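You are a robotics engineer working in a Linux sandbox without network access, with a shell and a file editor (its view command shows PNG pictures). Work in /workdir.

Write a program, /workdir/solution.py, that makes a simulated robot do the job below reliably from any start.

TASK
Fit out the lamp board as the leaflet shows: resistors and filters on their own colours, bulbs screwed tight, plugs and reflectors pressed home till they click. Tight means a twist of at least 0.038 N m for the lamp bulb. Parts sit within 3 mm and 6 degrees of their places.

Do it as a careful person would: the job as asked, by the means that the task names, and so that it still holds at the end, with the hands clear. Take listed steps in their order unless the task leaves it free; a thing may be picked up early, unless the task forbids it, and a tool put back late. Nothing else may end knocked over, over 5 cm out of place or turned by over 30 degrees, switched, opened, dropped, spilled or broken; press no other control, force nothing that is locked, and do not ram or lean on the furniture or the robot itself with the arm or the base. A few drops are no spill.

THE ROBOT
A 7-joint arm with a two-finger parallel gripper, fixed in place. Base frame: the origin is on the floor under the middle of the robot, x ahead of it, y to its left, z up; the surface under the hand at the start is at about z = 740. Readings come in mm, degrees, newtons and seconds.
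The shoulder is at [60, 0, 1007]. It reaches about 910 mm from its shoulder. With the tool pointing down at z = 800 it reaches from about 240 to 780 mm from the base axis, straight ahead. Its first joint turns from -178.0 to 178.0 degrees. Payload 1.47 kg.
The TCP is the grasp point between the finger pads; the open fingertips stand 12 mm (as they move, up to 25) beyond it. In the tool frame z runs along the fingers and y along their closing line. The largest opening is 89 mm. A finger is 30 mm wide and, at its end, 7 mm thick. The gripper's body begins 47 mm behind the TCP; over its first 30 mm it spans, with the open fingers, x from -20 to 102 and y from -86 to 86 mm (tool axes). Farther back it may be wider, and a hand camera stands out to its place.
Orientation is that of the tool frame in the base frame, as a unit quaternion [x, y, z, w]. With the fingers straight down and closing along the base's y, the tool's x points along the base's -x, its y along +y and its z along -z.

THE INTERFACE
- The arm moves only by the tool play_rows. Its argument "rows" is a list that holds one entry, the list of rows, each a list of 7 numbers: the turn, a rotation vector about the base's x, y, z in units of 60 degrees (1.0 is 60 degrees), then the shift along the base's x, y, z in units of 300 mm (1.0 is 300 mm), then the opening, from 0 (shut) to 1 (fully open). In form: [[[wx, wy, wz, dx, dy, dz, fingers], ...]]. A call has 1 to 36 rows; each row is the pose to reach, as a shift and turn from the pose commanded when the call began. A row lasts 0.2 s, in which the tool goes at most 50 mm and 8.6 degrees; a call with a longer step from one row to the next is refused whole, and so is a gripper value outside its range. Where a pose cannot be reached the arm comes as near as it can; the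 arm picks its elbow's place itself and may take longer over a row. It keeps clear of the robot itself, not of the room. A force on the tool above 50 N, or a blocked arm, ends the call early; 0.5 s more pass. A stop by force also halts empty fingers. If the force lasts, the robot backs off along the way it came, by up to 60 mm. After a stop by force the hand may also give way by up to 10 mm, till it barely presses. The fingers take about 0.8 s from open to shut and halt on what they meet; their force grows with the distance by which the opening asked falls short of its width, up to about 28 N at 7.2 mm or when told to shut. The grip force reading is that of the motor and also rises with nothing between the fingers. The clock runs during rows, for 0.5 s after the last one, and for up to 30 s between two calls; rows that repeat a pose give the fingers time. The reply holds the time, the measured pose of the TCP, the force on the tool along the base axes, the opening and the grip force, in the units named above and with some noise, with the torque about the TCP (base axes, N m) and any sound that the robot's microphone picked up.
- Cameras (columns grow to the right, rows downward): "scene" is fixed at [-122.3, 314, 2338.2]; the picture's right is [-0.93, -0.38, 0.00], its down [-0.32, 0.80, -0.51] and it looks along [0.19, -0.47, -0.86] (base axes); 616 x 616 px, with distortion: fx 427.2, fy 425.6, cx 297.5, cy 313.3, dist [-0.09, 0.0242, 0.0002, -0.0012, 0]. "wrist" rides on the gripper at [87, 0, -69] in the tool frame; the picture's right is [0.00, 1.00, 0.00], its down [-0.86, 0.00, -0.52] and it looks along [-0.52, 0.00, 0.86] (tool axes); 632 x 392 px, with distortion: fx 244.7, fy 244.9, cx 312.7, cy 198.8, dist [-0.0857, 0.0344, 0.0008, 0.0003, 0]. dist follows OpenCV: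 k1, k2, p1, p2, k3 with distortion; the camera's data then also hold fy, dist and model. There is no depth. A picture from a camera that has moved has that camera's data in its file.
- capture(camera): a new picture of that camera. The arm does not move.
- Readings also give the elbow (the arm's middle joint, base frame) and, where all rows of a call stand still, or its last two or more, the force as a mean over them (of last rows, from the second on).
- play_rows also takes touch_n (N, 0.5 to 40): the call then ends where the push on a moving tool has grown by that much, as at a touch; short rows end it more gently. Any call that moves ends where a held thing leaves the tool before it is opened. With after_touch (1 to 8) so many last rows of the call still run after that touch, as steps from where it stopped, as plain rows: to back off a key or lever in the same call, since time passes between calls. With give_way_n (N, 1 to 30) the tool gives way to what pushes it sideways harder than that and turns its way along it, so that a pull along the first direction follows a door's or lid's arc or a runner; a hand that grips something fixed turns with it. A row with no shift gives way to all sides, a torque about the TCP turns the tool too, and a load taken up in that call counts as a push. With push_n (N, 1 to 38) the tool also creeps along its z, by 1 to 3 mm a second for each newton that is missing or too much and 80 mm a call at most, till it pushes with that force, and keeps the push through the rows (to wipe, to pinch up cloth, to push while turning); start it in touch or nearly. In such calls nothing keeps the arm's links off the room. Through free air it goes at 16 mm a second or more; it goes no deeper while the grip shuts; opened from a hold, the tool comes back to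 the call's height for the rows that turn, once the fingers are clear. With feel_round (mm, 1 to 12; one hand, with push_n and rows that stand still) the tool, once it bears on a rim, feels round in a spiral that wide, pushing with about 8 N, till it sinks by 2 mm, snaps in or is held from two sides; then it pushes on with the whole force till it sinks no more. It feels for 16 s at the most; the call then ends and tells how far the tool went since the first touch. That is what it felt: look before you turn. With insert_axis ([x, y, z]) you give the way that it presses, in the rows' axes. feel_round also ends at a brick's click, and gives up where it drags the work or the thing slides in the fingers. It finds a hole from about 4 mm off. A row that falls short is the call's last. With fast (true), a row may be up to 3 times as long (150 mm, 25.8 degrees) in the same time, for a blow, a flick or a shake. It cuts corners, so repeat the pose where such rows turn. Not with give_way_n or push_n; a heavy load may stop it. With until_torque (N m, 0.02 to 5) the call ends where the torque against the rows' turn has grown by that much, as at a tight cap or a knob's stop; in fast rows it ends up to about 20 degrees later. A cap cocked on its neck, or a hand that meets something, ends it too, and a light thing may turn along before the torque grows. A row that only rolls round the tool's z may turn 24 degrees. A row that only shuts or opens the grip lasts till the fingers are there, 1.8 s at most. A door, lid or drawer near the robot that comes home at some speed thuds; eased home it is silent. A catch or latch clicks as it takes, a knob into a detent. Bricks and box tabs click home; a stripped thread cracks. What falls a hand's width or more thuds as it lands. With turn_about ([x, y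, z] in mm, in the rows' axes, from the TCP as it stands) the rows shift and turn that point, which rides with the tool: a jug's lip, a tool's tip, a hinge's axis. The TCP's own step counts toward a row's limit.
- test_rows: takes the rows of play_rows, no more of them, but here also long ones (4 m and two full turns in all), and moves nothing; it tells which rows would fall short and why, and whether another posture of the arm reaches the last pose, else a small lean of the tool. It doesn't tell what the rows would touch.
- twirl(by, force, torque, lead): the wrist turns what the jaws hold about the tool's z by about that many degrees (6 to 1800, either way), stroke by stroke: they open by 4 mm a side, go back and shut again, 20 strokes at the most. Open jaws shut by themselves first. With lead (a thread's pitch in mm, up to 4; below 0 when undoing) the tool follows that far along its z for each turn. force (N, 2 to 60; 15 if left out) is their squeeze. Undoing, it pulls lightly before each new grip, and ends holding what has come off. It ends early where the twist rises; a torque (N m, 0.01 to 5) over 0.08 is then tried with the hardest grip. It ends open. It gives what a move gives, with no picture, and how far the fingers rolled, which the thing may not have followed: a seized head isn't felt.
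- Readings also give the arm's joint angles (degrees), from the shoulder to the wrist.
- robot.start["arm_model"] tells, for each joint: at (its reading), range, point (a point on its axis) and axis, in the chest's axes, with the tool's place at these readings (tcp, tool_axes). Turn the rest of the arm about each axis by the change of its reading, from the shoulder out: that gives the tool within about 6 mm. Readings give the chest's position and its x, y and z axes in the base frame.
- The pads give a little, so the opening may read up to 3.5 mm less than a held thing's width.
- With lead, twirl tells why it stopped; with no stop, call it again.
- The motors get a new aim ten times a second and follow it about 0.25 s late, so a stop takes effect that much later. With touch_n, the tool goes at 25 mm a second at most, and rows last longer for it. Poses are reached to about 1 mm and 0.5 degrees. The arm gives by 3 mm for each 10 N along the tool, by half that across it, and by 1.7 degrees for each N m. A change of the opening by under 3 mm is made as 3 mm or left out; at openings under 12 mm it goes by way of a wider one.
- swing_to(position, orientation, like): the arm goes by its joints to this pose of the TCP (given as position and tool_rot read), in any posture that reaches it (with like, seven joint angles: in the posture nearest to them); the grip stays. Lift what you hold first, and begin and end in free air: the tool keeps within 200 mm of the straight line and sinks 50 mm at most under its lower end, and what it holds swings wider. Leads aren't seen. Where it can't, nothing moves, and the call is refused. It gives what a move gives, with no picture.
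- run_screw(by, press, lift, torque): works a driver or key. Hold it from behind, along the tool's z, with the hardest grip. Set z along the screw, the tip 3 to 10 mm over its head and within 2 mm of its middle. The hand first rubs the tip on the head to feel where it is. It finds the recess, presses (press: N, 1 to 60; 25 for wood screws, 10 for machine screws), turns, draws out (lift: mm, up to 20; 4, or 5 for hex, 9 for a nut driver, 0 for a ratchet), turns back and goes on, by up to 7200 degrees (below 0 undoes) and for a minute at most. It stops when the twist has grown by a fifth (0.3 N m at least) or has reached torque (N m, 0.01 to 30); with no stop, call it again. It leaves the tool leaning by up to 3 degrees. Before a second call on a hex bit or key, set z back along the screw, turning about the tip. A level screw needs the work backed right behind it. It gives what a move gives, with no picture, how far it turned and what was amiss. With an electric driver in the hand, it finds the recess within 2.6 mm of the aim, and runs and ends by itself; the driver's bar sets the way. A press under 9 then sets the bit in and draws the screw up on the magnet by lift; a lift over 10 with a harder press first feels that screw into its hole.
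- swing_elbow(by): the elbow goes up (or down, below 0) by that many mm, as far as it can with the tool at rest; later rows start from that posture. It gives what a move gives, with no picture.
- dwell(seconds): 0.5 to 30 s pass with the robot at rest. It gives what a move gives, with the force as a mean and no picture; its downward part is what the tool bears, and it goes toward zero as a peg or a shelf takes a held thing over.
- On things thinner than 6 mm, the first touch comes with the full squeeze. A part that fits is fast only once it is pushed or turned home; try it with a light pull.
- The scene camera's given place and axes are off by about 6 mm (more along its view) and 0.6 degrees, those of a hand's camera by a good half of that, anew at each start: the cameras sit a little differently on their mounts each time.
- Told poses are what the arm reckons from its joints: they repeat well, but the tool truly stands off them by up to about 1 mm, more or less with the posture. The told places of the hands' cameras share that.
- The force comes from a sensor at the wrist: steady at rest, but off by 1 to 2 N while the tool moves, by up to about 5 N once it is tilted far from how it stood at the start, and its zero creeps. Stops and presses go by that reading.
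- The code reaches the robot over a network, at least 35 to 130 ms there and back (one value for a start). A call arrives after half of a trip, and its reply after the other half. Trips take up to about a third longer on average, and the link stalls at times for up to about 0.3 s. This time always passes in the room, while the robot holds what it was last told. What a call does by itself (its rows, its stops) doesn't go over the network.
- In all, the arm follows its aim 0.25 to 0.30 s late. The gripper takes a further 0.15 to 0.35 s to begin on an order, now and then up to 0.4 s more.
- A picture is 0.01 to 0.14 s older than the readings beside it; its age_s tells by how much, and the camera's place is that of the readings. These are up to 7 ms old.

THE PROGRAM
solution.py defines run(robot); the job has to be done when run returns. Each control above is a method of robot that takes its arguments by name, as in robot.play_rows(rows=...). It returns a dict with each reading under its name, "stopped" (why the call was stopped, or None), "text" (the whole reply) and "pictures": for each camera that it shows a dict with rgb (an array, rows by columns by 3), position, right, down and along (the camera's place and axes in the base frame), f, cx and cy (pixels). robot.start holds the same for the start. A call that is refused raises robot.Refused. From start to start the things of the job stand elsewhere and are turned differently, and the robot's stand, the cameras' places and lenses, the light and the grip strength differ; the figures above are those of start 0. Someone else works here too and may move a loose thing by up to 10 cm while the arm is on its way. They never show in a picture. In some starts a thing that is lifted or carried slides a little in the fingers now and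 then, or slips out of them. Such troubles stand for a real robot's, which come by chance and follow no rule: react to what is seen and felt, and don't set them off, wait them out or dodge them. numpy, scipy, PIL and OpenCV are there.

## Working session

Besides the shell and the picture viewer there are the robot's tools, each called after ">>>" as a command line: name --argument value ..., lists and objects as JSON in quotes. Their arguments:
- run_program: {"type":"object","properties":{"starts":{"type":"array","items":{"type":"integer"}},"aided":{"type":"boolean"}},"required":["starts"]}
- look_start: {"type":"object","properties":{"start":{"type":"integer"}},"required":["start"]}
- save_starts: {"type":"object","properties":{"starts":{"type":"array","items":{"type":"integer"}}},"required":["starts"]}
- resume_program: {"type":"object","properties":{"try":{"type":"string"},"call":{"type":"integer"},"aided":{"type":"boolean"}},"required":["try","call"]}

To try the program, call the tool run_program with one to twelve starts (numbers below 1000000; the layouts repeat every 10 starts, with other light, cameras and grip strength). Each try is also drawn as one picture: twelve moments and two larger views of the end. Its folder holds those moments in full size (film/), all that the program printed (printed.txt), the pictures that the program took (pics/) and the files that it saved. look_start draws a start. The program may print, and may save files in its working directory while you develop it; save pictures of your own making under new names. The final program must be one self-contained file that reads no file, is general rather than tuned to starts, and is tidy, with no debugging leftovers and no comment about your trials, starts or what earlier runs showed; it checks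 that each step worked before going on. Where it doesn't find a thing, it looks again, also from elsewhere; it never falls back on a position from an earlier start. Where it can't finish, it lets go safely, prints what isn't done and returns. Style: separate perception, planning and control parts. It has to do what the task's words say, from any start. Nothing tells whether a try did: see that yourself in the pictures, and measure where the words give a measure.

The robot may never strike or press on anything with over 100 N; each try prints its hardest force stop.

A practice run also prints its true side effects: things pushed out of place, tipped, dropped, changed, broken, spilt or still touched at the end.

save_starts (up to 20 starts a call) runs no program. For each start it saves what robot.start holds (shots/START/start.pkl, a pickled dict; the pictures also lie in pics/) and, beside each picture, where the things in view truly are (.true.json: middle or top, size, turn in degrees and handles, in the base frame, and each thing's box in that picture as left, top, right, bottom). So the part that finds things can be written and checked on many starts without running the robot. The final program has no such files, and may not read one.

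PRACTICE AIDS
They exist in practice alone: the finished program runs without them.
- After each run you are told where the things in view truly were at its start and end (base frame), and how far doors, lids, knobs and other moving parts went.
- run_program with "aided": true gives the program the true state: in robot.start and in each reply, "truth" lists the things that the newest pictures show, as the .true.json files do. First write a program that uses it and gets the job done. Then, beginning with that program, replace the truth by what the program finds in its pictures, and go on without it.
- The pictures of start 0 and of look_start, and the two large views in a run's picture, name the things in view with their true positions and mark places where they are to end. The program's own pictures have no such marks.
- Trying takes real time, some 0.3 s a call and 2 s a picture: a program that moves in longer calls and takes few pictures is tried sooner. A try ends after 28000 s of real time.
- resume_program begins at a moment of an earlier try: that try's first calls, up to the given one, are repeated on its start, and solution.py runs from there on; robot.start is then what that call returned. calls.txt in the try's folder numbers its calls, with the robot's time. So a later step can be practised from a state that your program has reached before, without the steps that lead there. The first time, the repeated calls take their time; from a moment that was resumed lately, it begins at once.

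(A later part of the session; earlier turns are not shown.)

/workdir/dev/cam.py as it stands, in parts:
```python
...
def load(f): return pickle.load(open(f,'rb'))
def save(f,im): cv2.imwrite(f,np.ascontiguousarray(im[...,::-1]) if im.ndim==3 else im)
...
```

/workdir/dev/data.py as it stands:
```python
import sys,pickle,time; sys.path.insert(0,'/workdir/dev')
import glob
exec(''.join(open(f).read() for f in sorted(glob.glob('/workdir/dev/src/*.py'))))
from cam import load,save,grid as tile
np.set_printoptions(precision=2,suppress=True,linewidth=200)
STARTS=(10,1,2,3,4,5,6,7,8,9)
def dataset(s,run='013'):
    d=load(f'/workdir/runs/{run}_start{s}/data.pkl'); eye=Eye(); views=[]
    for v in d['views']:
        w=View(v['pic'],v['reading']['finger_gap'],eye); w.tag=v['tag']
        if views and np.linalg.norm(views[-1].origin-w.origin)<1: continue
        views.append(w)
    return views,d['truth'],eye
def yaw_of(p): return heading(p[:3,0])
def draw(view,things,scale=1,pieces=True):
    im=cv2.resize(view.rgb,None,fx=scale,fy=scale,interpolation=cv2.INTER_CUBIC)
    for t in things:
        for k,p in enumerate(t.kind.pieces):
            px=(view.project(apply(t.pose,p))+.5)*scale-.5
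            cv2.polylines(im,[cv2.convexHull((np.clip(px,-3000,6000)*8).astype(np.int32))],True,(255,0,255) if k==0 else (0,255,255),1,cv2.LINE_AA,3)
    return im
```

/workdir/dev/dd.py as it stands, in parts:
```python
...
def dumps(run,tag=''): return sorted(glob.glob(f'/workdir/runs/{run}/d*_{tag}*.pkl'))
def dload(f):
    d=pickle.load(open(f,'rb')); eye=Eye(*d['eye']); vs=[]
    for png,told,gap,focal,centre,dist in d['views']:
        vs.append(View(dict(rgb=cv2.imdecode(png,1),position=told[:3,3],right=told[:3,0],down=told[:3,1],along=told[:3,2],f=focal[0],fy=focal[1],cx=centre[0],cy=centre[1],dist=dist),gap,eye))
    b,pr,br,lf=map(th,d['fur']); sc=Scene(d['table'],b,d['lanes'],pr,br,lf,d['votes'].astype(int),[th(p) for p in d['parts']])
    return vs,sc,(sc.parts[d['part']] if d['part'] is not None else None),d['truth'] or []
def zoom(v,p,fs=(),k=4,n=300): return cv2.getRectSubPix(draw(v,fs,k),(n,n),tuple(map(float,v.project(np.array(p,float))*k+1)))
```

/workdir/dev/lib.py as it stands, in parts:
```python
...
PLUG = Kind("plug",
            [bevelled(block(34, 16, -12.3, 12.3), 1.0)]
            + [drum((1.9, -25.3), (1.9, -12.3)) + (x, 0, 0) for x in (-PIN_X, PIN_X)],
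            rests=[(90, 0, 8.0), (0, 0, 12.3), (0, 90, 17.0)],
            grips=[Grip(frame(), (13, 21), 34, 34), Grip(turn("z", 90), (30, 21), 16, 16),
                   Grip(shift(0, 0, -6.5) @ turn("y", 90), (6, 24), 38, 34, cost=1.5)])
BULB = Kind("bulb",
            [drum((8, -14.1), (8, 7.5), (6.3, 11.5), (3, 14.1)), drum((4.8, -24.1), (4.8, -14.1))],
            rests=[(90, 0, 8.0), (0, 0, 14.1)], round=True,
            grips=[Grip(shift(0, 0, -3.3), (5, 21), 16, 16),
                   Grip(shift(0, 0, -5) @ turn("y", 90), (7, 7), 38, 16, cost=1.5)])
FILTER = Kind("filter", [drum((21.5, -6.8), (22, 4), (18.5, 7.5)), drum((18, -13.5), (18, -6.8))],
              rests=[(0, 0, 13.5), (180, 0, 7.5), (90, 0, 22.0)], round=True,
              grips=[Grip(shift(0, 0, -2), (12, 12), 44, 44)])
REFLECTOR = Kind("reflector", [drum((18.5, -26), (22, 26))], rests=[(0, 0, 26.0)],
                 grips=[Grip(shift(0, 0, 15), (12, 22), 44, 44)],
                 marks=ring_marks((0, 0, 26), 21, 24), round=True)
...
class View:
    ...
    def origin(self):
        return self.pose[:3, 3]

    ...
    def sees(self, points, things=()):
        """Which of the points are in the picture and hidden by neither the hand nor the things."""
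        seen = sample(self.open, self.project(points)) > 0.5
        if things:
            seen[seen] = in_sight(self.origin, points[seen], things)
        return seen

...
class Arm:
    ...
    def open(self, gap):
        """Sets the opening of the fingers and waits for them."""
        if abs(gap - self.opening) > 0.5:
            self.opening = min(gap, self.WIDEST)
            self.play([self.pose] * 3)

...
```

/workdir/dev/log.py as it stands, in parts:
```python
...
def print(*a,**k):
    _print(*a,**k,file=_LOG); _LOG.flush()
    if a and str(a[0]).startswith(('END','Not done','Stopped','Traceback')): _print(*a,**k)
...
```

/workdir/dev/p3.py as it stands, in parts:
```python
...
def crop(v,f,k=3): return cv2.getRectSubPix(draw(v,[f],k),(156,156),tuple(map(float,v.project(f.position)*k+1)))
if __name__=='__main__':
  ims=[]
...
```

```bash
cd /workdir/dev; cat src/60_job.py; cat log.py dd.py build.py
```

```text
# ======================================================================================
# The job: its steps
# ======================================================================================

TIGHT, THREAD_PITCH = 0.06, 1.8     # N m, with a margin over what the task asks; mm a turn
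HARDEST_PRESS, SEATING_PRESS = 42.0, 12.0
MOVES = 10                          # that may be spent on one part


@dataclass(eq=False)
class Place:
    """Where on the board a part belongs."""

    name: str
    kind: Kind
    colour: str
    pose: np.ndarray        # the part's, in the board's frame
    under: "Place" = None   # what has to be fitted before it can be
    part: Thing = None      # the part that is home in it
    fastenings: int = 0     # how often the part now standing in it has been pressed or turned
    has_clicked: bool = False

    def takes(self, part):
        return part.kind is self.kind and part.colour == self.colour

    def holds(self, part, board):
        """Whether a part stands in this place, home or not."""
        offset = inverse(board.pose @ self.pose) @ part.pose
        return (np.linalg.norm(offset[:2, 3]) < 3.5 and -4 < offset[2, 3] < 11 and part.tilt < 8
                and (self.kind.round or abs(offset[1, 0]) < 0.15))


def leaflet_steps(lanes):
    """The places of each of the leaflet's steps."""
    steps = [[], [], [], [], []]
    for x, lane in zip(LANES, lanes):
        bulb = Place(f"bulb of the {lane} lamp", BULB, "white", shift(x, LAMP_Y, 26))
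        reflector = Place(f"reflector of the {lane} lamp", REFLECTOR, "white", shift(x, LAMP_Y, 26), bulb)
        places = (bulb, reflector, Place(f"{lane} filter", FILTER, lane, shift(x, LAMP_Y, 58.8), reflector),
                  Place(f"{lane} resistor", PLUG, lane, shift(x, RESISTOR_Y, 12.3) @ turn("z", 90)),
                  Place(f"link of the {lane} lamp", PLUG, "black", shift(x, LINK_Y, 12.3) @ turn("z", 90)))
        for step, place in zip(steps, places):
            step.append(place)
    return steps


class Job:
    def __init__(self, bench):
        self.bench, self.arm = bench, bench.arm
        self.steps = leaflet_steps(COLOURS)
        self.moves = Counter()  # spent on each part

    @property
    def board(self):
        return self.bench.scene.board

    @property
    def undone(self):
        return [place for step in self.steps for place in step if not place.part]

    def work(self):
        if not any(self.attempt(self.bench.take_stock) for _ in range(3)):
            return
        self.steps = leaflet_steps(self.bench.scene.lanes)
        for _ in range(2):
            for step in self.steps:
                self.do_step(step)
            self.attempt(self.inspect)
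            if not self.undone:
                return

    def attempt(self, action, *arguments):
        """Does something, and tells whether it went through. If not, frees the hand."""
        try:
            action(*arguments)
            return True
        except Trouble as trouble:
            self.recover(trouble)
            return False

    def recover(self, trouble):
        for _ in range(3):
            try:
                return self.bench.recover()
            except Trouble as more:
                trouble = more
        raise trouble

    def do_step(self, step):
        bench, searches = self.bench, 0
        for _ in range(MOVES * len(step)):
            places = [place for place in step if not place.part and (not place.under or place.under.part)]
            parts = [part for part in bench.loose if any(place.takes(part) for place in places)]
            parts = [part for part in parts if self.moves[part] < MOVES]
            if not places or (not parts and searches == 2):
                return
            if not parts:
                searches += 1
                self.attempt(bench.search, searches > 1)
                continue
            part = min(parts, key=self.awkwardness)
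            self.moves[part] += 1
            if not self.attempt(self.advance, part, [place for place in places if place.takes(part)]):
                self.attempt(bench.check_on, part)

    def awkwardness(self, part):
        """Parts on the board go first, then near and free ones, as that makes room for the others."""
        crowd = sum(distance(other.pose, part.pose) < 60 for other in self.bench.loose)
        return (np.linalg.norm(part.position[:2]) + 40 * crowd + 40 * self.moves[part]
                - 900 * covers(self.board, part.position))

    def advance(self, part, places):
        """Makes the one move that brings a part nearest to being fitted."""
        bench, planner = self.bench, self.bench.planner
        if not bench.board_is_known:
            bench.locate_board()
        if not bench.examine(part):
            return
        for place in places:
            if place.holds(part, self.board) and place.fastenings < 3:
                return self.fasten(part, place)
        fit, grips = FITS[part.kind], [grip for grip in part.kind.grips if not grip.cost]
        goals = [(self.board.pose @ shift(0, 0, fit.rest) @ place.pose, 0.0) for place in places]
        is_in_open = bench.scene.is_in_open(part)
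        transfer = (part.tilt < 1 or part.match > 0.5 or is_in_open) and planner.transfer(
            part, goals, grips, dearest=12.0 if is_in_open or part.tilt < 1 else 6.0)
        if transfer:
            place = places[int(np.argmin([distance(goal, transfer.goal) for goal, _ in goals]))]
            bench.pick(part, transfer)
            snaps, place.fastenings = self.arm.snaps, 0
            bench.insert(transfer.put, transfer.goal, fit)
            place.has_clicked = self.arm.snaps > snaps
            return self.fasten(part, place)
        if part.kind is PLUG and is_in_open and part.tilt > 1:
            seats = [(moved(seat, fit.rest * UP), 0.0) for seat in bench.scene.seats()
                     if all(distance(seat, other.pose) > 25 for other in bench.scene.parts)]
            transfer = planner.transfer(part, seats, grips)
        if transfer:
            bench.pick(part, transfer)
            bench.insert(transfer.put, transfer.goal, fit)
        else:
            self.fetch(part)

    def fetch(self, part):
        """Brings a part into the open, or else makes room round it."""
        bench, planner = self.bench, self.bench.planner
        transfer = planner.fetch(part, dearest=11.0)
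        neighbours = sorted((other for other in bench.loose if distance(other.pose, part.pose) < 120),
                            key=lambda other: distance(other.pose, part.pose))
        for other in neighbours[1:] if not transfer else ():
            if planner.fetch(part, dearest=11.0, ignored=[other]) and planner.fetch(other, dearest=11.0):
                transfer = bench.examine(other) and planner.fetch(other)
                part = other
                break
        if transfer:
            bench.pick(part, transfer)
            return bench.set_down(transfer.put, transfer.goal)
        cost, start, end = min((planner.push(other) for other in neighbours
                                if other.kind in (PLUG, BULB) and distance(other.pose, part.pose) < 50 or other is part),
                               key=lambda push: push[0])
        if not np.isfinite(cost):
            raise Trouble(f"the {part} cannot be reached")
        bench.push(start, end)
        part.pose = moved(part.pose, (end.pose - start.pose)[:3, 3])

    # ---- fastening ----

    def fasten(self, part, place):
        """Makes a part fast that stands in its place."""
        bench = self.bench
        bench.fitted[part] = inverse(self.board.pose) @ part.pose
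        place.fastenings += 1
        try:
            self.arm.open(self.arm.WIDEST)
            bench.locate_board()
            if part.kind is BULB:
                self.screw(part, place)
            elif part.kind is FILTER:
                self.seat(part, place)
            elif not place.has_clicked:
                self.press_home(part, place)
        except Trouble:
            del bench.fitted[part]
            raise
        bench.fitted[part], place.part = place.pose, part
        bench.move_board(self.board.pose)

    def reach_over(self, part, tip_height, gap):
        """Brings the fingers over a fitted part, and gives the tool's pose with their tips at that height."""
        stance = self.bench.planner.stance_over(part, tip_height, gap, self.arm.stance.joints)
        if not stance:
            raise Trouble(f"there is no room over the {part}")
        self.arm.open(gap)
        self.bench.travel(stance, lift=30)
        self.arm.settle(moved(stance.pose, 30 * UP))
        return stance.pose

    def touch_top(self, part, place, gap):
        """Sets the fingertips on a part, and gives the height that the TCP would have if it were home."""
        pose = self.reach_over(part, part.kind.body[:, 2].max(), gap)
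        home = pose[2, 3] + (self.board.pose @ place.pose - part.pose)[2, 3]
        touched = self.arm.feel(moved(pose, (home - 5 - pose[2, 3]) * UP), gentle=pose[2, 3] - home + 10)
        if not touched or not -2.5 < self.arm.pose[2, 3] - home < FITS[part.kind].rest + 4.5:
            raise Trouble(f"the {part} does not stand in its place")
        return home

    def screw(self, part, place):
        arm = self.arm
        if arm.feel(self.reach_over(part, -5.0, 28)):
            raise Trouble("the fingers met the bulb")
        is_tight = any(arm.twirl(TIGHT, THREAD_PITCH) for _ in range(3))
        arm.open(30)
        arm.rise(HOVER)
        self.bench.board_is_known = False
        home = self.touch_top(part, place, 0)
        if not is_tight or arm.pose[2, 3] > home + 2:
            raise Trouble("the bulb did not screw home")
        arm.rise(HOVER)

    def seat(self, part, place):
        home = self.touch_top(part, place, 0)
        lowest = self.arm.press(SEATING_PRESS, home - 2)
        if lowest > home + 1.0:
            lowest = self.arm.press(2 * SEATING_PRESS, home - 2)
        if lowest > home + 2.0:
            raise Trouble(f"the {part} does not sit on its reflector")
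        self.arm.rise(HOVER)

    def press_home(self, part, place):
        """Presses till the click. On a later try, a part that is as deep as it goes needs none."""
        arm, snaps = self.arm, self.arm.snaps
        home = self.touch_top(part, place, 24 if part.kind is REFLECTOR else 0)
        lowest = arm.press(HARDEST_PRESS, home - 2)
        place.has_clicked = arm.snaps > snaps
        if not place.has_clicked and (place.fastenings < 3 or lowest > home + 0.8):
            raise Trouble(f"the {part} did not click home")
        arm.rise(HOVER)

    # ---- checking ----

    def inspect(self):
        """Looks the board over, and reopens each place whose part should show in it and does not."""
        bench = self.bench

        def shows(place, views):
            fit = fit_body(views, place.part, bench.scene.others(place.part))
            return fit.match > LEAST_MATCH and place.holds(fit, self.board)

        self.arm.open(self.arm.WIDEST)
        views = bench.locate_board(count=4)
        for place in itertools.chain(*self.steps):
            if place.part and place.kind in (FILTER, PLUG) and not shows(place, views):
                if not shows(place, bench.views_of(place.part, 170, count=3)):
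                    del bench.fitted[place.part]
                    place.part, place.fastenings, place.has_clicked = None, 0, False


def run(robot):
    job = Job(Bench(Arm(robot)))
    try:
        job.work()
    except Trouble as trouble:
        print("Stopped:", trouble)
    job.bench.withdraw()
    for place in job.undone:
        print("Not done:", place.name)


np.set_printoptions(precision=1, suppress=True, linewidth=220)
import time, traceback, builtins
_LOG=open('log.txt','w')
_print=builtins.print
def print(*a,**k):
    _print(*a,**k,file=_LOG); _LOG.flush()
    if a and str(a[0]).startswith(('END','Not done','Stopped','Traceback')): _print(*a,**k)
def slean(T): return np.degrees(np.arcsin(T[2,0]))
def desc(t): return 'None' if t is None else f"c{t.cost:.1f} w{t.grip.width}{'s' if t.grip.cost>3 else ''} L{slean(t.pick.pose):.0f}>{slean(t.put.pose):.0f} p{(t.pick.gap-t.grip.width)/2:.0f}/{(t.put.gap-t.grip.width)/2:.0f} to{t.goal[:3,3].round()}"
TRUTH={}
def _look(self):
    o=self.robot.capture(camera='wrist'); TRUTH['now']=o.get('truth',[])
    return View(o['pictures']['wrist'],self.gap,self.eye)
Arm.look=_look
def truth_near(p,name='',r=45):
    return [(t['name'],t['centre'],t['yaw'],t.get('tilt')) for t in TRUTH.get('now',[]) if name in t['name'] and np.linalg.norm(np.array(t['centre'])[:2]-p[:2])<r]
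import pickle
B={}
def now(): return f"[{B['arm'].reading['time']:.0f}s #{B['n']}]"
def wrap_(cls,name,before=None,after=None):
    f=getattr(cls,name)
    def g(self,*a,**k):
        if before: before(self,*a,**k)
        r=f(self,*a,**k)
        if after: after(self,r,*a,**k)
        return r
    setattr(cls,name,g)
class Tap:
    def __init__(s,r): s._r=r; s.start=r.start; s.Refused=r.Refused; B['n']=0
    def __getattr__(s,n):
        def f(**k):
            B['n']+=1; o=getattr(s._r,n)(**k)
            if o.get('heard') and o['heard']!='snap': print('   HEARD',o['heard'],now())
            if o.get('stopped') and 'as much as' not in o['stopped'] and 'torque asked' not in o['stopped']: print('   STOP',n,o['stopped'][:200],now(),o['position'],o['joint angles'])
            return o
        return f
def _init(self,robot,f=Arm.__init__): f(self,Tap(robot)); B['arm']=self
Arm.__init__=_init
TN={BULB:'bulb',PLUG:'plug',FILTER:'filter',REFLECTOR:'reflector'}
def terr(p):
    c=apply(p.pose,(p.kind.corners.min(0)+p.kind.corners.max(0))/2); ts=[t for t in TRUTH.get('now',[]) if TN[p.kind] in t['name'] and 'rack' not in t['name']]
    if not ts: return ''
    t=min(ts,key=lambda t:np.linalg.norm(c-t['centre'])); return f"true{np.array(t['centre'])-c} t{t.get('tilt')}"
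ser=lambda t:(t.kind.name,t.colour,t.pose.copy(),t.match)
def dump(b,tag,views,part=None):
    sc=b.scene
    pickle.dump(dict(views=[(cv2.imencode('.png',v.rgb)[1],v.told,v.gap,v.focal,v.centre,v.distortion) for v in views],eye=(b.arm.eye.correction,b.arm.eye.white),table=sc.table,lanes=sc.lanes,fur=[ser(t) for t in sc.furniture+[sc.leaflet]],votes=sc.votes.astype(np.int16),parts=[ser(t) for t in sc.parts],part=sc.parts.index(part) if part in sc.parts else None,truth=TRUTH.get('now')),open(f"d{B['n']:04d}_{tag}.pkl",'wb'))
wrap_(Bench,'take_stock',after=lambda b,r:print('stock',now(),f'table {b.scene.table:.1f}',len(b.scene.parts),b.arm.eye.correction[:3,3]))
wrap_(Bench,'views_of',after=lambda b,r,t,*a,**k:t in b.scene.parts+[b.scene.board] and dump(b,'ex' if t.kind is not BOARD else 'bd',r,t))
wrap_(Bench,'survey',after=lambda b,r:b.scene and dump(b,'sv',r))
wrap_(Bench,'examine',after=lambda b,r,p:print('ex',now(),p,p.position.round(),f't{p.tilt:.0f} m{p.match:.2f}',terr(p),'' if r else 'GONE',len(b.scene.parts) if len(b.scene.parts)!=15 else ''))
wrap_(Bench,'search',after=lambda b,r,*a,**k:print('SEARCH',now(),len(b.scene.parts),[(str(p),p.position.round()) for p in b.loose][-2:]))
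wrap_(Bench,'pick',before=lambda b,p,t:print('  pick',desc(t),end=' '),after=lambda b,r,p,t:print('gap',b.arm.gap))
wrap_(Bench,'push',before=lambda b,s,e:print('  PUSH',s.pose[:3,3],e.pose[:3,3]))
wrap_(Bench,'has_moved',after=lambda b,r,t:(r and print('  MOVED',t,end=' '),b.held and print('  held',terr(b.held.part),end=' ')))
wrap_(Job,'recover',before=lambda j,t:print('  TROUBLE',now(),str(t)[:150]))
def _ins(self,put,goal,fit,f=Bench.insert):
    B['z']=(goal@inverse(self.held.pose))[2,3]+fit.lead
    try: return f(self,put,goal,fit)
    finally: B['z']=None; print()
Bench.insert=_ins
wrap_(Arm,'feel',after=lambda a,r,*x,**k:B.get('z') and print(f"{a.pose[2,3]-B['z']:.1f}",end=' '))
wrap_(Arm,'press',after=lambda a,r,*x,**k:B.get('z') and print(f"p{a.pose[2,3]-B['z']:.1f}",end=' '))
def _re(self,f=Arm.raise_elbow):
    j=self.stance.joints[2]; T=self.pose; f(self)
    if abs(j)>50: print(f'(J3 {j:.0f}>{self.stance.joints[2]:.0f} d{distance(T,self.pose):.1f})',end=' ')
Arm.raise_elbow=_re
def _play(self,poses,f=Arm.play,**k):
    s=self.snaps; F=self.force[2]; r=f(self,poses,**k)
    if self.snaps>s: print(f'  snap@{F:.0f}N',end=' ')
    return r
Arm.play=_play
wrap_(Arm,'twirl',after=lambda a,r,*x:print('  twirl',a.reading['fingers rolled'],r,end=''))
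wrap_(Job,'touch_top',after=lambda j,r,*x:print(f'  top{j.arm.pose[2,3]-r:.1f}',end=' '))
wrap_(Job,'fasten',after=lambda j,r,p,pl,*a,**k:print('  DONE',pl.name,now()))
wrap_(Job,'inspect',after=lambda j,r:print('INSPECT',now(),[p.name for p in j.undone],[(t['name'],t['centre'][2],t.get('tilt')) for t in TRUTH.get('now',[]) if t.get('tilt') or 'filter' in t['name']]))
def _mb(self,pose,f=Bench.move_board):
    d=(pose-self.scene.board.pose)[:2,3]
    if np.linalg.norm(d)>1: print('  board',d,end=' ')
    f(self,pose)
Bench.move_board=_mb
_run=run
def run(robot):
    try: _run(robot)
    except Exception: print('Traceback',traceback.format_exc()[-1500:])
    print('END',now(),f'cpu {time.process_time():.0f}')
"""loads the logger's dumps"""
from data import *
import pickle,glob
KINDS={k.name:k for k in (BOARD,PLUG_RACK,BULB_RACK,LEAFLET,PLUG,BULB,FILTER,REFLECTOR)}
def th(t): return Thing(KINDS[t[0]],*t[1:])
def dumps(run,tag=''): return sorted(glob.glob(f'/workdir/runs/{run}/d*_{tag}*.pkl'))
def dload(f):
    d=pickle.load(open(f,'rb')); eye=Eye(*d['eye']); vs=[]
    for png,told,gap,focal,centre,dist in d['views']:
        vs.append(View(dict(rgb=cv2.imdecode(png,1),position=told[:3,3],right=told[:3,0],down=told[:3,1],along=told[:3,2],f=focal[0],fy=focal[1],cx=centre[0],cy=centre[1],dist=dist),gap,eye))
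    b,pr,br,lf=map(th,d['fur']); sc=Scene(d['table'],b,d['lanes'],pr,br,lf,d['votes'].astype(int),[th(p) for p in d['parts']])
    return vs,sc,(sc.parts[d['part']] if d['part'] is not None else None),d['truth'] or []
def zoom(v,p,fs=(),k=4,n=300): return cv2.getRectSubPix(draw(v,fs,k),(n,n),tuple(map(float,v.project(np.array(p,float))*k+1)))
import glob,sys
src=''.join(open(f).read() for f in sorted(glob.glob('/workdir/dev/src/*.py')))
extra=''.join(open(f).read() for f in sys.argv[1:])
open('/workdir/dev/lib.py','w').write(src)
open('/workdir/solution.py','w').write(src+extra)
```

```bash
cd /workdir/dev; cat data.py; cat e2.py | head -80; ls ../runs/017_start19 | head -60; cat ../runs/017_start19/log.txt
```

```text
import sys,pickle,time; sys.path.insert(0,'/workdir/dev')
import glob
exec(''.join(open(f).read() for f in sorted(glob.glob('/workdir/dev/src/*.py'))))
from cam import load,save,grid as tile
np.set_printoptions(precision=2,suppress=True,linewidth=200)
STARTS=(10,1,2,3,4,5,6,7,8,9)
def dataset(s,run='013'):
    d=load(f'/workdir/runs/{run}_start{s}/data.pkl'); eye=Eye(); views=[]
    for v in d['views']:
        w=View(v['pic'],v['reading']['finger_gap'],eye); w.tag=v['tag']
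        if views and np.linalg.norm(views[-1].origin-w.origin)<1: continue
        views.append(w)
    return views,d['truth'],eye
def yaw_of(p): return heading(p[:3,0])
def draw(view,things,scale=1,pieces=True):
    im=cv2.resize(view.rgb,None,fx=scale,fy=scale,interpolation=cv2.INTER_CUBIC)
    for t in things:
        for k,p in enumerate(t.kind.pieces):
            px=(view.project(apply(t.pose,p))+.5)*scale-.5
            cv2.polylines(im,[cv2.convexHull((np.clip(px,-3000,6000)*8).astype(np.int32))],True,(255,0,255) if k==0 else (0,255,255),1,cv2.LINE_AA,3)
    return im

def drop(job,part,target,rng):
    b=job.bench; arm=b.arm
    if part.kind in (BULB,PLUG):
        if not b.examine(part): return
        t=b.planner.fetch(part,dearest=7)
    else: t=b.planner.transfer(part,[(frame(target),0)],part.kind.grips)
    if not t: return
    b.pick(part,t)
    pose=moved(t.pick.pose,target+HOVER*UP-part.position); end=Stance(pose,b.kinematics.solve(pose)[0][0])
    pts=np.vstack([whole_skin(round(arm.gap)),apply(b.held.pose,part.kind.corners)])
    rows=arm.rows(b.planner.path(arm.stance,end,Relief(b.scene,part),pts,b.scene.table+42),35.)
    n=max(2,int((len(rows)-2)*rng.uniform(.55 if part.kind in (BULB,PLUG) else .25,1.)))
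    arm.follow(rows[:n]); b.in_view(); b.held=None; arm.opening=min(arm.gap+22,89)
    print('drop',part,part.position.round(),now())
    arm.play(arm.rows(rows[n:n+4],42.)); arm.rise(50)
    return True
def sync(b):
    """puts the scene's parts where they truly are, and gives those that have moved"""
    tr={}
    ol=Arm.look
    def look(self):
        v=ol(self)
        for t in TRUTH['now']: tr[(t['name'],tuple(t['centre']))]=t
        return v
    Arm.look=look; views=b.survey(); Arm.look=ol
    TRUTH['now']=list(tr.values()); dump(b,'all',views); out=[]
    name=lambda p:{BULB:'lamp bulb',REFLECTOR:'reflector tube',FILTER:p.colour+' filter',PLUG:'link plug' if p.colour=='black' else p.colour+' resistor plug'}[p.kind]
    cen=lambda p:apply(p.pose,(p.kind.corners.min(0)+p.kind.corners.max(0))/2)
    free=list(tr.values())
    for p in sorted(b.scene.parts,key=lambda p:min([np.linalg.norm(cen(p)-t['centre']) for t in tr.values() if t['name']==name(p)]+[999])):
        c=[t for t in free if t['name']==name(p)]
        if not c: continue
        t=min(c,key=lambda t:np.linalg.norm(cen(p)-t['centre'])); free.remove(t)
        if np.linalg.norm(cen(p)-t['centre'])>7:
            p.pose=frame(t['centre'])@turn('x',t.get('tilt',0)); out.append(p); print('LANDED',t['name'],t['centre'],t.get('tilt'),t.get('foot_top_z'))
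    return out
def run(robot):
    s=which(robot); rng=np.random.default_rng(s); job=Job(Bench(Arm(robot))); b=job.bench
    try:
        any(job.attempt(b.take_stock) for _ in range(3)); job.steps=leaflet_steps(b.scene.lanes)
        if s in (3,19): job.do_step(job.steps[4])
        elif s==9:
            Job.screw=lambda *a:None; job.do_step(job.steps[0])
        else:
            used=set()
            for kinds in ((REFLECTOR,REFLECTOR,FILTER,BULB),(REFLECTOR,FILTER,FILTER,BULB,PLUG)):
                for k in kinds:
                    c=[p for p in b.scene.parts if p.kind is k and p not in used and not covers(b.scene.board,p.position)]
                    if not c: continue
                    p=min(c,key=lambda p:p.position[0]+rng.uniform(0,60)); used.add(p)
                    z={BULB:30,REFLECTOR:28,FILTER:59,PLUG:18}[k]
                    job.attempt(drop,job,p,apply(b.scene.board.pose,(rng.choice(LANES),LAMP_Y if k is not PLUG else RESISTOR_Y,z)),rng)
                for p in sync(b):
                    used.add(p); job.attempt(b.views_of,p,200,3)
        print('Not done',[p.name for p in job.undone if p.kind is (BULB if s==9 else PLUG) and p.colour in('white','black')] if s in(3,9,19) else '')
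    except Exception: print('Traceback',traceback.format_exc()[-1200:])
    b.withdraw(); print('END',now())
calls.txt
d0027_bd.pkl
d0032_ex.pkl
d0071_bd.pkl
d0094_ex.pkl
d0130_bd.pkl
d0160_sv.pkl
d0169_bd.pkl
d0182_sv.pkl
d0191_bd.pkl
film
film.png
log.txt
pics
printed.txt
solution.py
stock [60s #27] table 740.1 14 [-2.3  1.3  7.4]
ex [86s #32] black plug [ 477. -288.  748.] t90 m0.62 true[-0.9  0.9 -0.1] t90  14
  pick c4.4 w34 L60>-30 p6/6 to[672. -68. 790.] gap 34.1
  held true[ 0.2  0.5 -0. ] t1 -0.0 -2.1 p-8.1 
  top5.7   snap@23N   DONE link of the red lamp [187s #88]
ex [201s #94] black plug [ 556. -248.  774.] t0 m0.83 true[-0.9  0.5  0.1] t0  14
  pick c1.2 w34 L0>0 p4/6 to[665.   7. 790.] gap 34.1
  held true[0.2 0.5 0.1] t0 0.2 -1.9 p-7.8 
  top5.8   snap@20N   DONE link of the green lamp [286s #146]
SEARCH [325s #169] 14 [('white bulb', array([758., 343., 773.])), ('white bulb', array([535., 393., 748.]))]
(J3 -56>-46 d0.8) (J3 -63>-10 d0.5) SEARCH [430s #226] 14 [('white bulb', array([758., 343., 773.])), ('white bulb', array([535., 393., 748.]))]
Not done ['link of the blue lamp']
END [437s #228]
```

```bash
cd /workdir/dev; cat > s1.py <<'E'
from dd import *
ims=[]
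for f in dumps('017_start19','bd')+dumps('017_start19','sv'):
    vs,sc,_,tr=dload(f)
    t=[t for t in tr if 'link' in t['name'] and t.get('tilt',0) not in (0,90,None)]
    if t: print(f[-14:],t)
    for v in vs:
        p=np.array([539,-143,754.])
        if v.sees(p[None],sc.furniture)[0]: ims.append(zoom(v,p,sc.furniture,k=5,n=260)); print(f[-14:],v.origin.round(), np.linalg.norm(v.origin-p).round())
save('a.png',tile(ims[:15],5))
E
OMP_NUM_THREADS=1 python s1.py; sed -n 1,60p cam.py | grep -n "def save" -A6; grep -n "def grid" -A8 cam.py
```

```text
9/d0027_bd.pkl [{'name': 'link plug', 'centre': [539.0, -143.0, 754.0], 'size': [16.0, 34.0, 38.0], 'yaw': 94.0, 'tilt': 43, 'foot_top_z': [735.0, 774.0]}]
9/d0027_bd.pkl [582.   5. 986.] 279.0
9/d0027_bd.pkl [694.  -0. 956.] 291.0
9/d0071_bd.pkl [{'name': 'link plug', 'centre': [539.0, -143.0, 754.0], 'size': [16.0, 34.0, 38.0], 'yaw': 95.0, 'tilt': 43, 'foot_top_z': [735.0, 774.0]}]
9/d0130_bd.pkl [{'name': 'link plug', 'centre': [539.0, -143.0, 754.0], 'size': [16.0, 34.0, 38.0], 'yaw': 95.0, 'tilt': 43, 'foot_top_z': [735.0, 774.0]}]
9/d0169_bd.pkl [{'name': 'link plug', 'centre': [539.0, -143.0, 754.0], 'size': [16.0, 34.0, 38.0], 'yaw': 95.0, 'tilt': 43, 'foot_top_z': [735.0, 774.0]}]
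9/d0169_bd.pkl [583.  -0. 995.] 284.0
9/d0191_bd.pkl [{'name': 'link plug', 'centre': [539.0, -143.0, 754.0], 'size': [16.0, 34.0, 38.0], 'yaw': 95.0, 'tilt': 43, 'foot_top_z': [735.0, 774.0]}]
9/d0191_bd.pkl [583.   2. 996.] 285.0
9/d0160_sv.pkl [{'name': 'link plug', 'centre': [539.0, -143.0, 754.0], 'size': [16.0, 34.0, 38.0], 'yaw': 95.0, 'tilt': 43, 'foot_top_z': [735.0, 774.0]}]
9/d0160_sv.pkl [ 468.    2. 1044.] 332.0
9/d0160_sv.pkl [ 450. -297. 1044.] 340.0
9/d0160_sv.pkl [ 637.    2. 1034.] 330.0
9/d0182_sv.pkl [{'name': 'link plug', 'centre': [539.0, -143.0, 754.0], 'size': [16.0, 34.0, 38.0], 'yaw': 95.0, 'tilt': 43, 'foot_top_z': [735.0, 774.0]}]
9/d0182_sv.pkl [ 468.    2. 1043.] 332.0
9/d0182_sv.pkl [ 450. -297. 1044.] 340.0
9/d0182_sv.pkl [ 636.    3. 1035.] 331.0
22:def save(f,im): cv2.imwrite(f,np.ascontiguousarray(im[...,::-1]) if im.ndim==3 else im)
23-def grid(ims,n):
24-    ims=list(ims)
25-    while len(ims)%n: ims.append(np.zeros_like(ims[0]))
26-    return np.vstack([np.hstack(ims[i:i+n]) for i in range(0,len(ims),n)])
23:def grid(ims,n):
24-    ims=list(ims)
25-    while len(ims)%n: ims.append(np.zeros_like(ims[0]))
26-    return np.vstack([np.hstack(ims[i:i+n]) for i in range(0,len(ims),n)])
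```

View /workdir/dev/a.png

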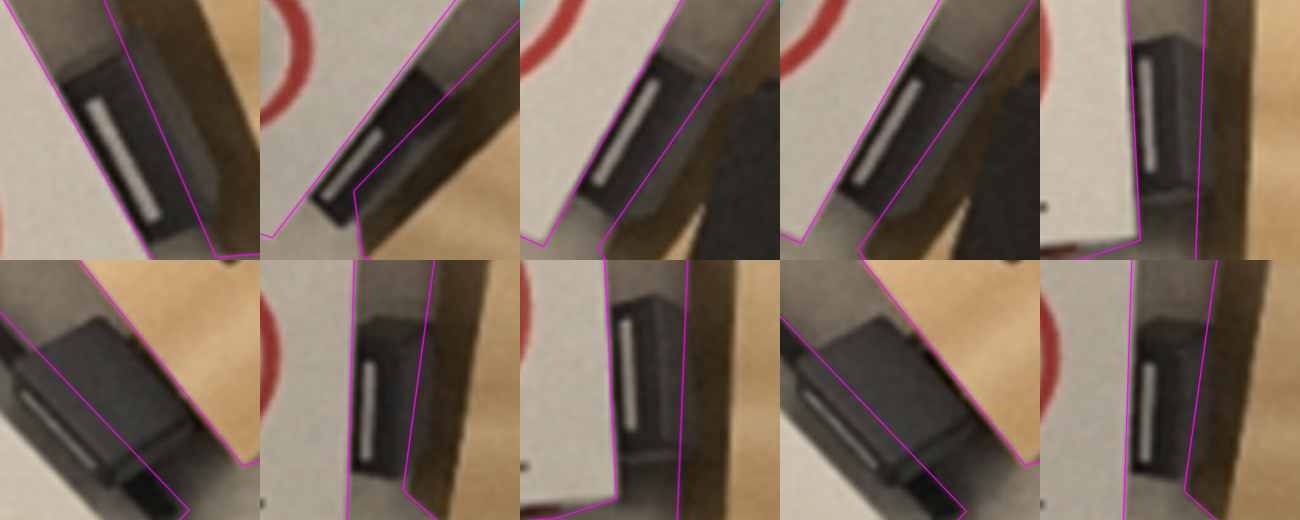

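```bash
cd /workdir/dev; grep -h -E "LANDED|HEARD" ../runs/017_start{11,12,14,15,17}/log.txt | grep LANDED; cat > dropset.py <<'E'
from dd import *
KN={'lamp bulb':BULB,'reflector tube':REFLECTOR}
def kind_of(n): return KN.get(n) or (FILTER if 'filter' in n else PLUG if 'plug' in n and 'rack' not in n else None)
def cases():
    out=[]
    for s in (11,12,14,15,17):
        al=None
        for f in dumps(f'017_start{s}'):
            if f.endswith('_all.pkl'): al=f; run=True; continue
            if not al or not f.endswith('_ex.pkl'): continue
            d=pickle.load(open(f,'rb'))
            if len(d['views'])!=3: continue
            out.append((al,f))
    return out
if __name__=='__main__':
    rows={}
    for i,(al,f) in enumerate(cases()):
        vs,sc,p,tr=dload(f); t=min((t for t in tr if kind_of(t['name']) is p.kind),key=lambda t:np.linalg.norm(p.position-t['centre']),default=None)
        print(i,f[-20:],p,p.position,t and (t['centre'],t['yaw'],t.get('tilt'),t['foot_top_z'] if 'foot_top_z' in t else ''))
        ims=[zoom(v,p.position,k=2.4,n=200) for v in vs]; cv2.putText(ims[0],f"{i} t{t and t.get('tilt',0)}",(3,16),0,.55,(255,0,255),2)
        rows.setdefault(p.kind.name,[]).append(np.hstack(ims))
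    for k,r in rows.items(): save(f'w_{k}.png',tile(r,3))
E
OMP_NUM_THREADS=1 python dropset.py
```

```text
LANDED blue filter [614.0, 242.0, 769.0] 0 [759.0, 780.0]
LANDED red filter [578.0, 150.0, 769.0] 0 [759.0, 780.0]
LANDED reflector tube [622.0, 163.0, 785.0] 0 [759.0, 811.0]
LANDED lamp bulb [644.0, -19.0, 780.0] 90 [770.0, 790.0]
LANDED reflector tube [644.0, 95.0, 780.0] 101 [744.0, 815.0]
LANDED link plug [525.0, -121.0, 780.0] 90 [772.0, 788.0]
LANDED reflector tube [659.0, 91.0, 777.0] 115 [739.0, 816.0]
LANDED reflector tube [758.0, -135.0, 762.0] 90 [732.0, 792.0]
LANDED green filter [721.0, -88.0, 751.0] 180 [740.0, 761.0]
LANDED lamp bulb [502.0, 531.0, 748.0] 90 [738.0, 758.0]
LANDED reflector tube [650.0, 197.0, 780.0] 63 [746.0, 815.0]
LANDED red filter [643.0, 85.0, 782.0] 0 [772.0, 793.0]
LANDED link plug [512.0, -163.0, 771.0] 90 [763.0, 779.0]
LANDED reflector tube [669.0, 31.0, 794.0] 91 [763.0, 825.0]
LANDED blue filter [603.0, 158.0, 783.0] 180 [772.0, 793.0]
LANDED green filter [573.0, -46.0, 782.0] 0 [772.0, 793.0]
LANDED lamp bulb [397.0, -1.0, 748.0] 90 [737.0, 759.0]
LANDED reflector tube [675.0, 190.0, 785.0] 0 [759.0, 811.0]
LANDED blue filter [605.0, -12.0, 794.0] 90 [768.0, 820.0]
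LANDED lamp bulb [379.0, 83.0, 748.0] 90 [738.0, 758.0]
LANDED reflector tube [723.0, 38.0, 798.0] 0 [772.0, 824.0]
LANDED red filter [594.0, 69.0, 782.0] 0 [772.0, 793.0]
LANDED lamp bulb [626.0, -5.0, 780.0] 90 [769.0, 790.0]
LANDED green filter [678.0, 129.0, 751.0] 180 [740.0, 761.0]
LANDED link plug [677.0, 41.0, 780.0] 90 [772.0, 788.0]
LANDED reflector tube [627.0, -22.0, 798.0] 0 [772.0, 824.0]
LANDED reflector tube [633.0, -85.0, 794.0] 90 [764.0, 824.0]
LANDED lamp bulb [567.0, 44.0, 748.0] 90 [738.0, 757.0]
LANDED red filter [481.0, 55.0, 751.0] 180 [740.0, 761.0]
LANDED reflector tube [640.0, -79.0, 794.0] 90 [768.0, 819.0]
LANDED lamp bulb [567.0, 38.0, 748.0] 90 [739.0, 757.0]
LANDED green filter [598.0, 35.0, 773.0] 52 [748.0, 798.0]
LANDED reflector tube [608.0, -253.0, 785.0] 90 [754.0, 816.0]
LANDED lamp bulb [500.0, -78.0, 748.0] 90 [740.0, 756.0]
LANDED link plug [692.0, -119.0, 780.0] 90 [772.0, 788.0]
LANDED blue filter [412.0, 6.0, 11.0] 180 [0.0, 21.0]
LANDED red filter [630.0, 82.0, 769.0] 0 [759.0, 780.0]
LANDED green filter [584.0, 114.0, 769.0] 0 [759.0, 780.0]
LANDED reflector tube [657.0, 33.0, 776.0] 42 [740.0, 812.0]
LANDED lamp bulb [696.0, -92.0, 780.0] 90 [771.0, 789.0]
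LANDED reflector tube [738.0, 35.0, 771.0] 85 [741.0, 800.0]
LANDED reflector tube [691.0, 96.0, 785.0] 0 [759.0, 811.0]
LANDED link plug [558.0, -123.0, 780.0] 90 [772.0, 788.0]
LANDED lamp bulb [451.0, -175.0, 748.0] 90 [737.0, 759.0]
LANDED blue filter [583.0, -81.0, 783.0] 180 [772.0, 793.0]
0 start11/d0096_ex.pkl blue filter [614. 242. 769.] ([614.0, 242.0, 769.0], -99.0, 0, [759.0, 780.0])
1 start11/d0104_ex.pkl red filter [578. 150. 769.] ([578.0, 150.0, 769.0], -152.0, 0, [759.0, 780.0])
2 start11/d0112_ex.pkl white reflector [622. 163. 785.] ([622.0, 163.0, 785.0], -93.0, 0, [759.0, 811.0])
3 start11/d0118_ex.pkl white bulb [644. -19. 780.] ([644.0, -19.0, 780.0], -103.0, 90, [770.0, 790.0])
4 start11/d0124_ex.pkl white reflector [644.  95. 780.] ([644.0, 95.0, 780.0], -9.0, 101, [744.0, 815.0])
5 start11/d0206_ex.pkl black plug [ 525. -121.  780.] ([525.0, -121.0, 780.0], 2.0, 90, [772.0, 788.0])
6 start11/d0213_ex.pkl white reflector [659.  91. 777.] ([659.0, 91.0, 777.0], 32.0, 115, [739.0, 816.0])
7 start11/d0220_ex.pkl white reflector [ 758. -135.  762.] ([758.0, -135.0, 762.0], 4.0, 90, [732.0, 792.0])
8 start11/d0228_ex.pkl green filter [721. -88. 751.] ([721.0, -88.0, 751.0], -12.0, 180, [740.0, 761.0])
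9 start12/d0094_ex.pkl white bulb [502. 531. 748.] ([502.0, 531.0, 748.0], -71.0, 90, [738.0, 758.0])
10 start12/d0101_ex.pkl white reflector [650. 197. 780.] ([650.0, 197.0, 780.0], -108.0, 63, [746.0, 815.0])
11 start12/d0107_ex.pkl red filter [643.  85. 782.] ([643.0, 85.0, 782.0], -38.0, 0, [772.0, 793.0])
12 start12/d0204_ex.pkl black plug [ 512. -163.  771.] ([512.0, -163.0, 771.0], -156.0, 90, [763.0, 779.0])
13 start12/d0212_ex.pkl white reflector [669.  31. 794.] ([669.0, 31.0, 794.0], -17.0, 91, [763.0, 825.0])
14 start12/d0218_ex.pkl blue filter [603. 158. 783.] ([603.0, 158.0, 783.0], 145.0, 180, [772.0, 793.0])
15 start12/d0224_ex.pkl green filter [573. -46. 782.] ([573.0, -46.0, 782.0], -87.0, 0, [772.0, 793.0])
16 start12/d0230_ex.pkl white bulb [397.  -1. 748.] ([397.0, -1.0, 748.0], -27.0, 90, [737.0, 759.0])
17 start14/d0092_ex.pkl white reflector [675. 190. 785.] ([675.0, 190.0, 785.0], -93.0, 0, [759.0, 811.0])
18 start14/d0099_ex.pkl blue filter [605. -12. 794.] ([605.0, -12.0, 794.0], 143.0, 90, [768.0, 820.0])
19 start14/d0106_ex.pkl white bulb [379.  83. 748.] ([379.0, 83.0, 748.0], 86.0, 90, [738.0, 758.0])
20 start14/d0199_ex.pkl white reflector [723.  38. 798.] ([723.0, 38.0, 798.0], -85.0, 0, [772.0, 824.0])
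21 start14/d0206_ex.pkl red filter [594.  69. 782.] ([594.0, 69.0, 782.0], -91.0, 0, [772.0, 793.0])
22 start14/d0212_ex.pkl white bulb [626.  -5. 780.] ([626.0, -5.0, 780.0], -126.0, 90, [769.0, 790.0])
23 start14/d0219_ex.pkl green filter [678. 129. 751.] ([678.0, 129.0, 751.0], -38.0, 180, [740.0, 761.0])
24 start14/d0226_ex.pkl black plug [677.  41. 780.] ([677.0, 41.0, 780.0], -140.0, 90, [772.0, 788.0])
25 start15/d0102_ex.pkl white reflector [627. -22. 798.] ([627.0, -22.0, 798.0], -97.0, 0, [772.0, 824.0])
26 start15/d0110_ex.pkl white reflector [633. -85. 794.] ([633.0, -85.0, 794.0], 25.0, 90, [764.0, 824.0])
27 start15/d0116_ex.pkl white bulb [567.  44. 748.] ([567.0, 44.0, 748.0], -106.0, 90, [738.0, 757.0])
28 start15/d0122_ex.pkl red filter [481.  55. 751.] ([481.0, 55.0, 751.0], 26.0, 180, [740.0, 761.0])
29 start15/d0218_ex.pkl white reflector [640. -79. 794.] ([640.0, -79.0, 794.0], 28.0, 90, [768.0, 819.0])
30 start15/d0225_ex.pkl white bulb [567.  38. 748.] ([567.0, 38.0, 748.0], 86.0, 90, [739.0, 757.0])
31 start15/d0233_ex.pkl green filter [598.  35. 773.] ([598.0, 35.0, 773.0], -100.0, 52, [748.0, 798.0])
32 start15/d0239_ex.pkl white reflector [ 608. -253.  785.] ([608.0, -253.0, 785.0], 144.0, 90, [754.0, 816.0])
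33 start15/d0247_ex.pkl white bulb [500. -78. 748.] ([500.0, -78.0, 748.0], 164.0, 90, [740.0, 756.0])
34 start15/d0254_ex.pkl black plug [ 692. -119.  780.] ([692.0, -119.0, 780.0], 124.0, 90, [772.0, 788.0])
35 start17/d0101_ex.pkl red filter [630.  82. 769.] ([630.0, 82.0, 769.0], -83.0, 0, [759.0, 780.0])
36 start17/d0108_ex.pkl green filter [584. 114. 769.] ([584.0, 114.0, 769.0], -52.0, 0, [759.0, 780.0])
37 start17/d0114_ex.pkl white reflector [657.  33. 776.] ([657.0, 33.0, 776.0], -101.0, 42, [740.0, 812.0])
38 start17/d0121_ex.pkl white bulb [696. -92. 780.] ([696.0, -92.0, 780.0], -144.0, 90, [771.0, 789.0])
39 start17/d0128_ex.pkl white reflector [738.  35. 771.] ([738.0, 35.0, 771.0], -85.0, 85, [741.0, 800.0])
40 start17/d0208_ex.pkl white reflector [691.  96. 785.] ([691.0, 96.0, 785.0], -85.0, 0, [759.0, 811.0])
41 start17/d0215_ex.pkl black plug [ 558. -123.  780.] ([558.0, -123.0, 780.0], -92.0, 90, [772.0, 788.0])
42 start17/d0221_ex.pkl white bulb [ 451. -175.  748.] ([451.0, -175.0, 748.0], -71.0, 90, [737.0, 759.0])
43 start17/d0227_ex.pkl blue filter [583. -81. 783.] ([583.0, -81.0, 783.0], -162.0, 180, [772.0, 793.0])
```

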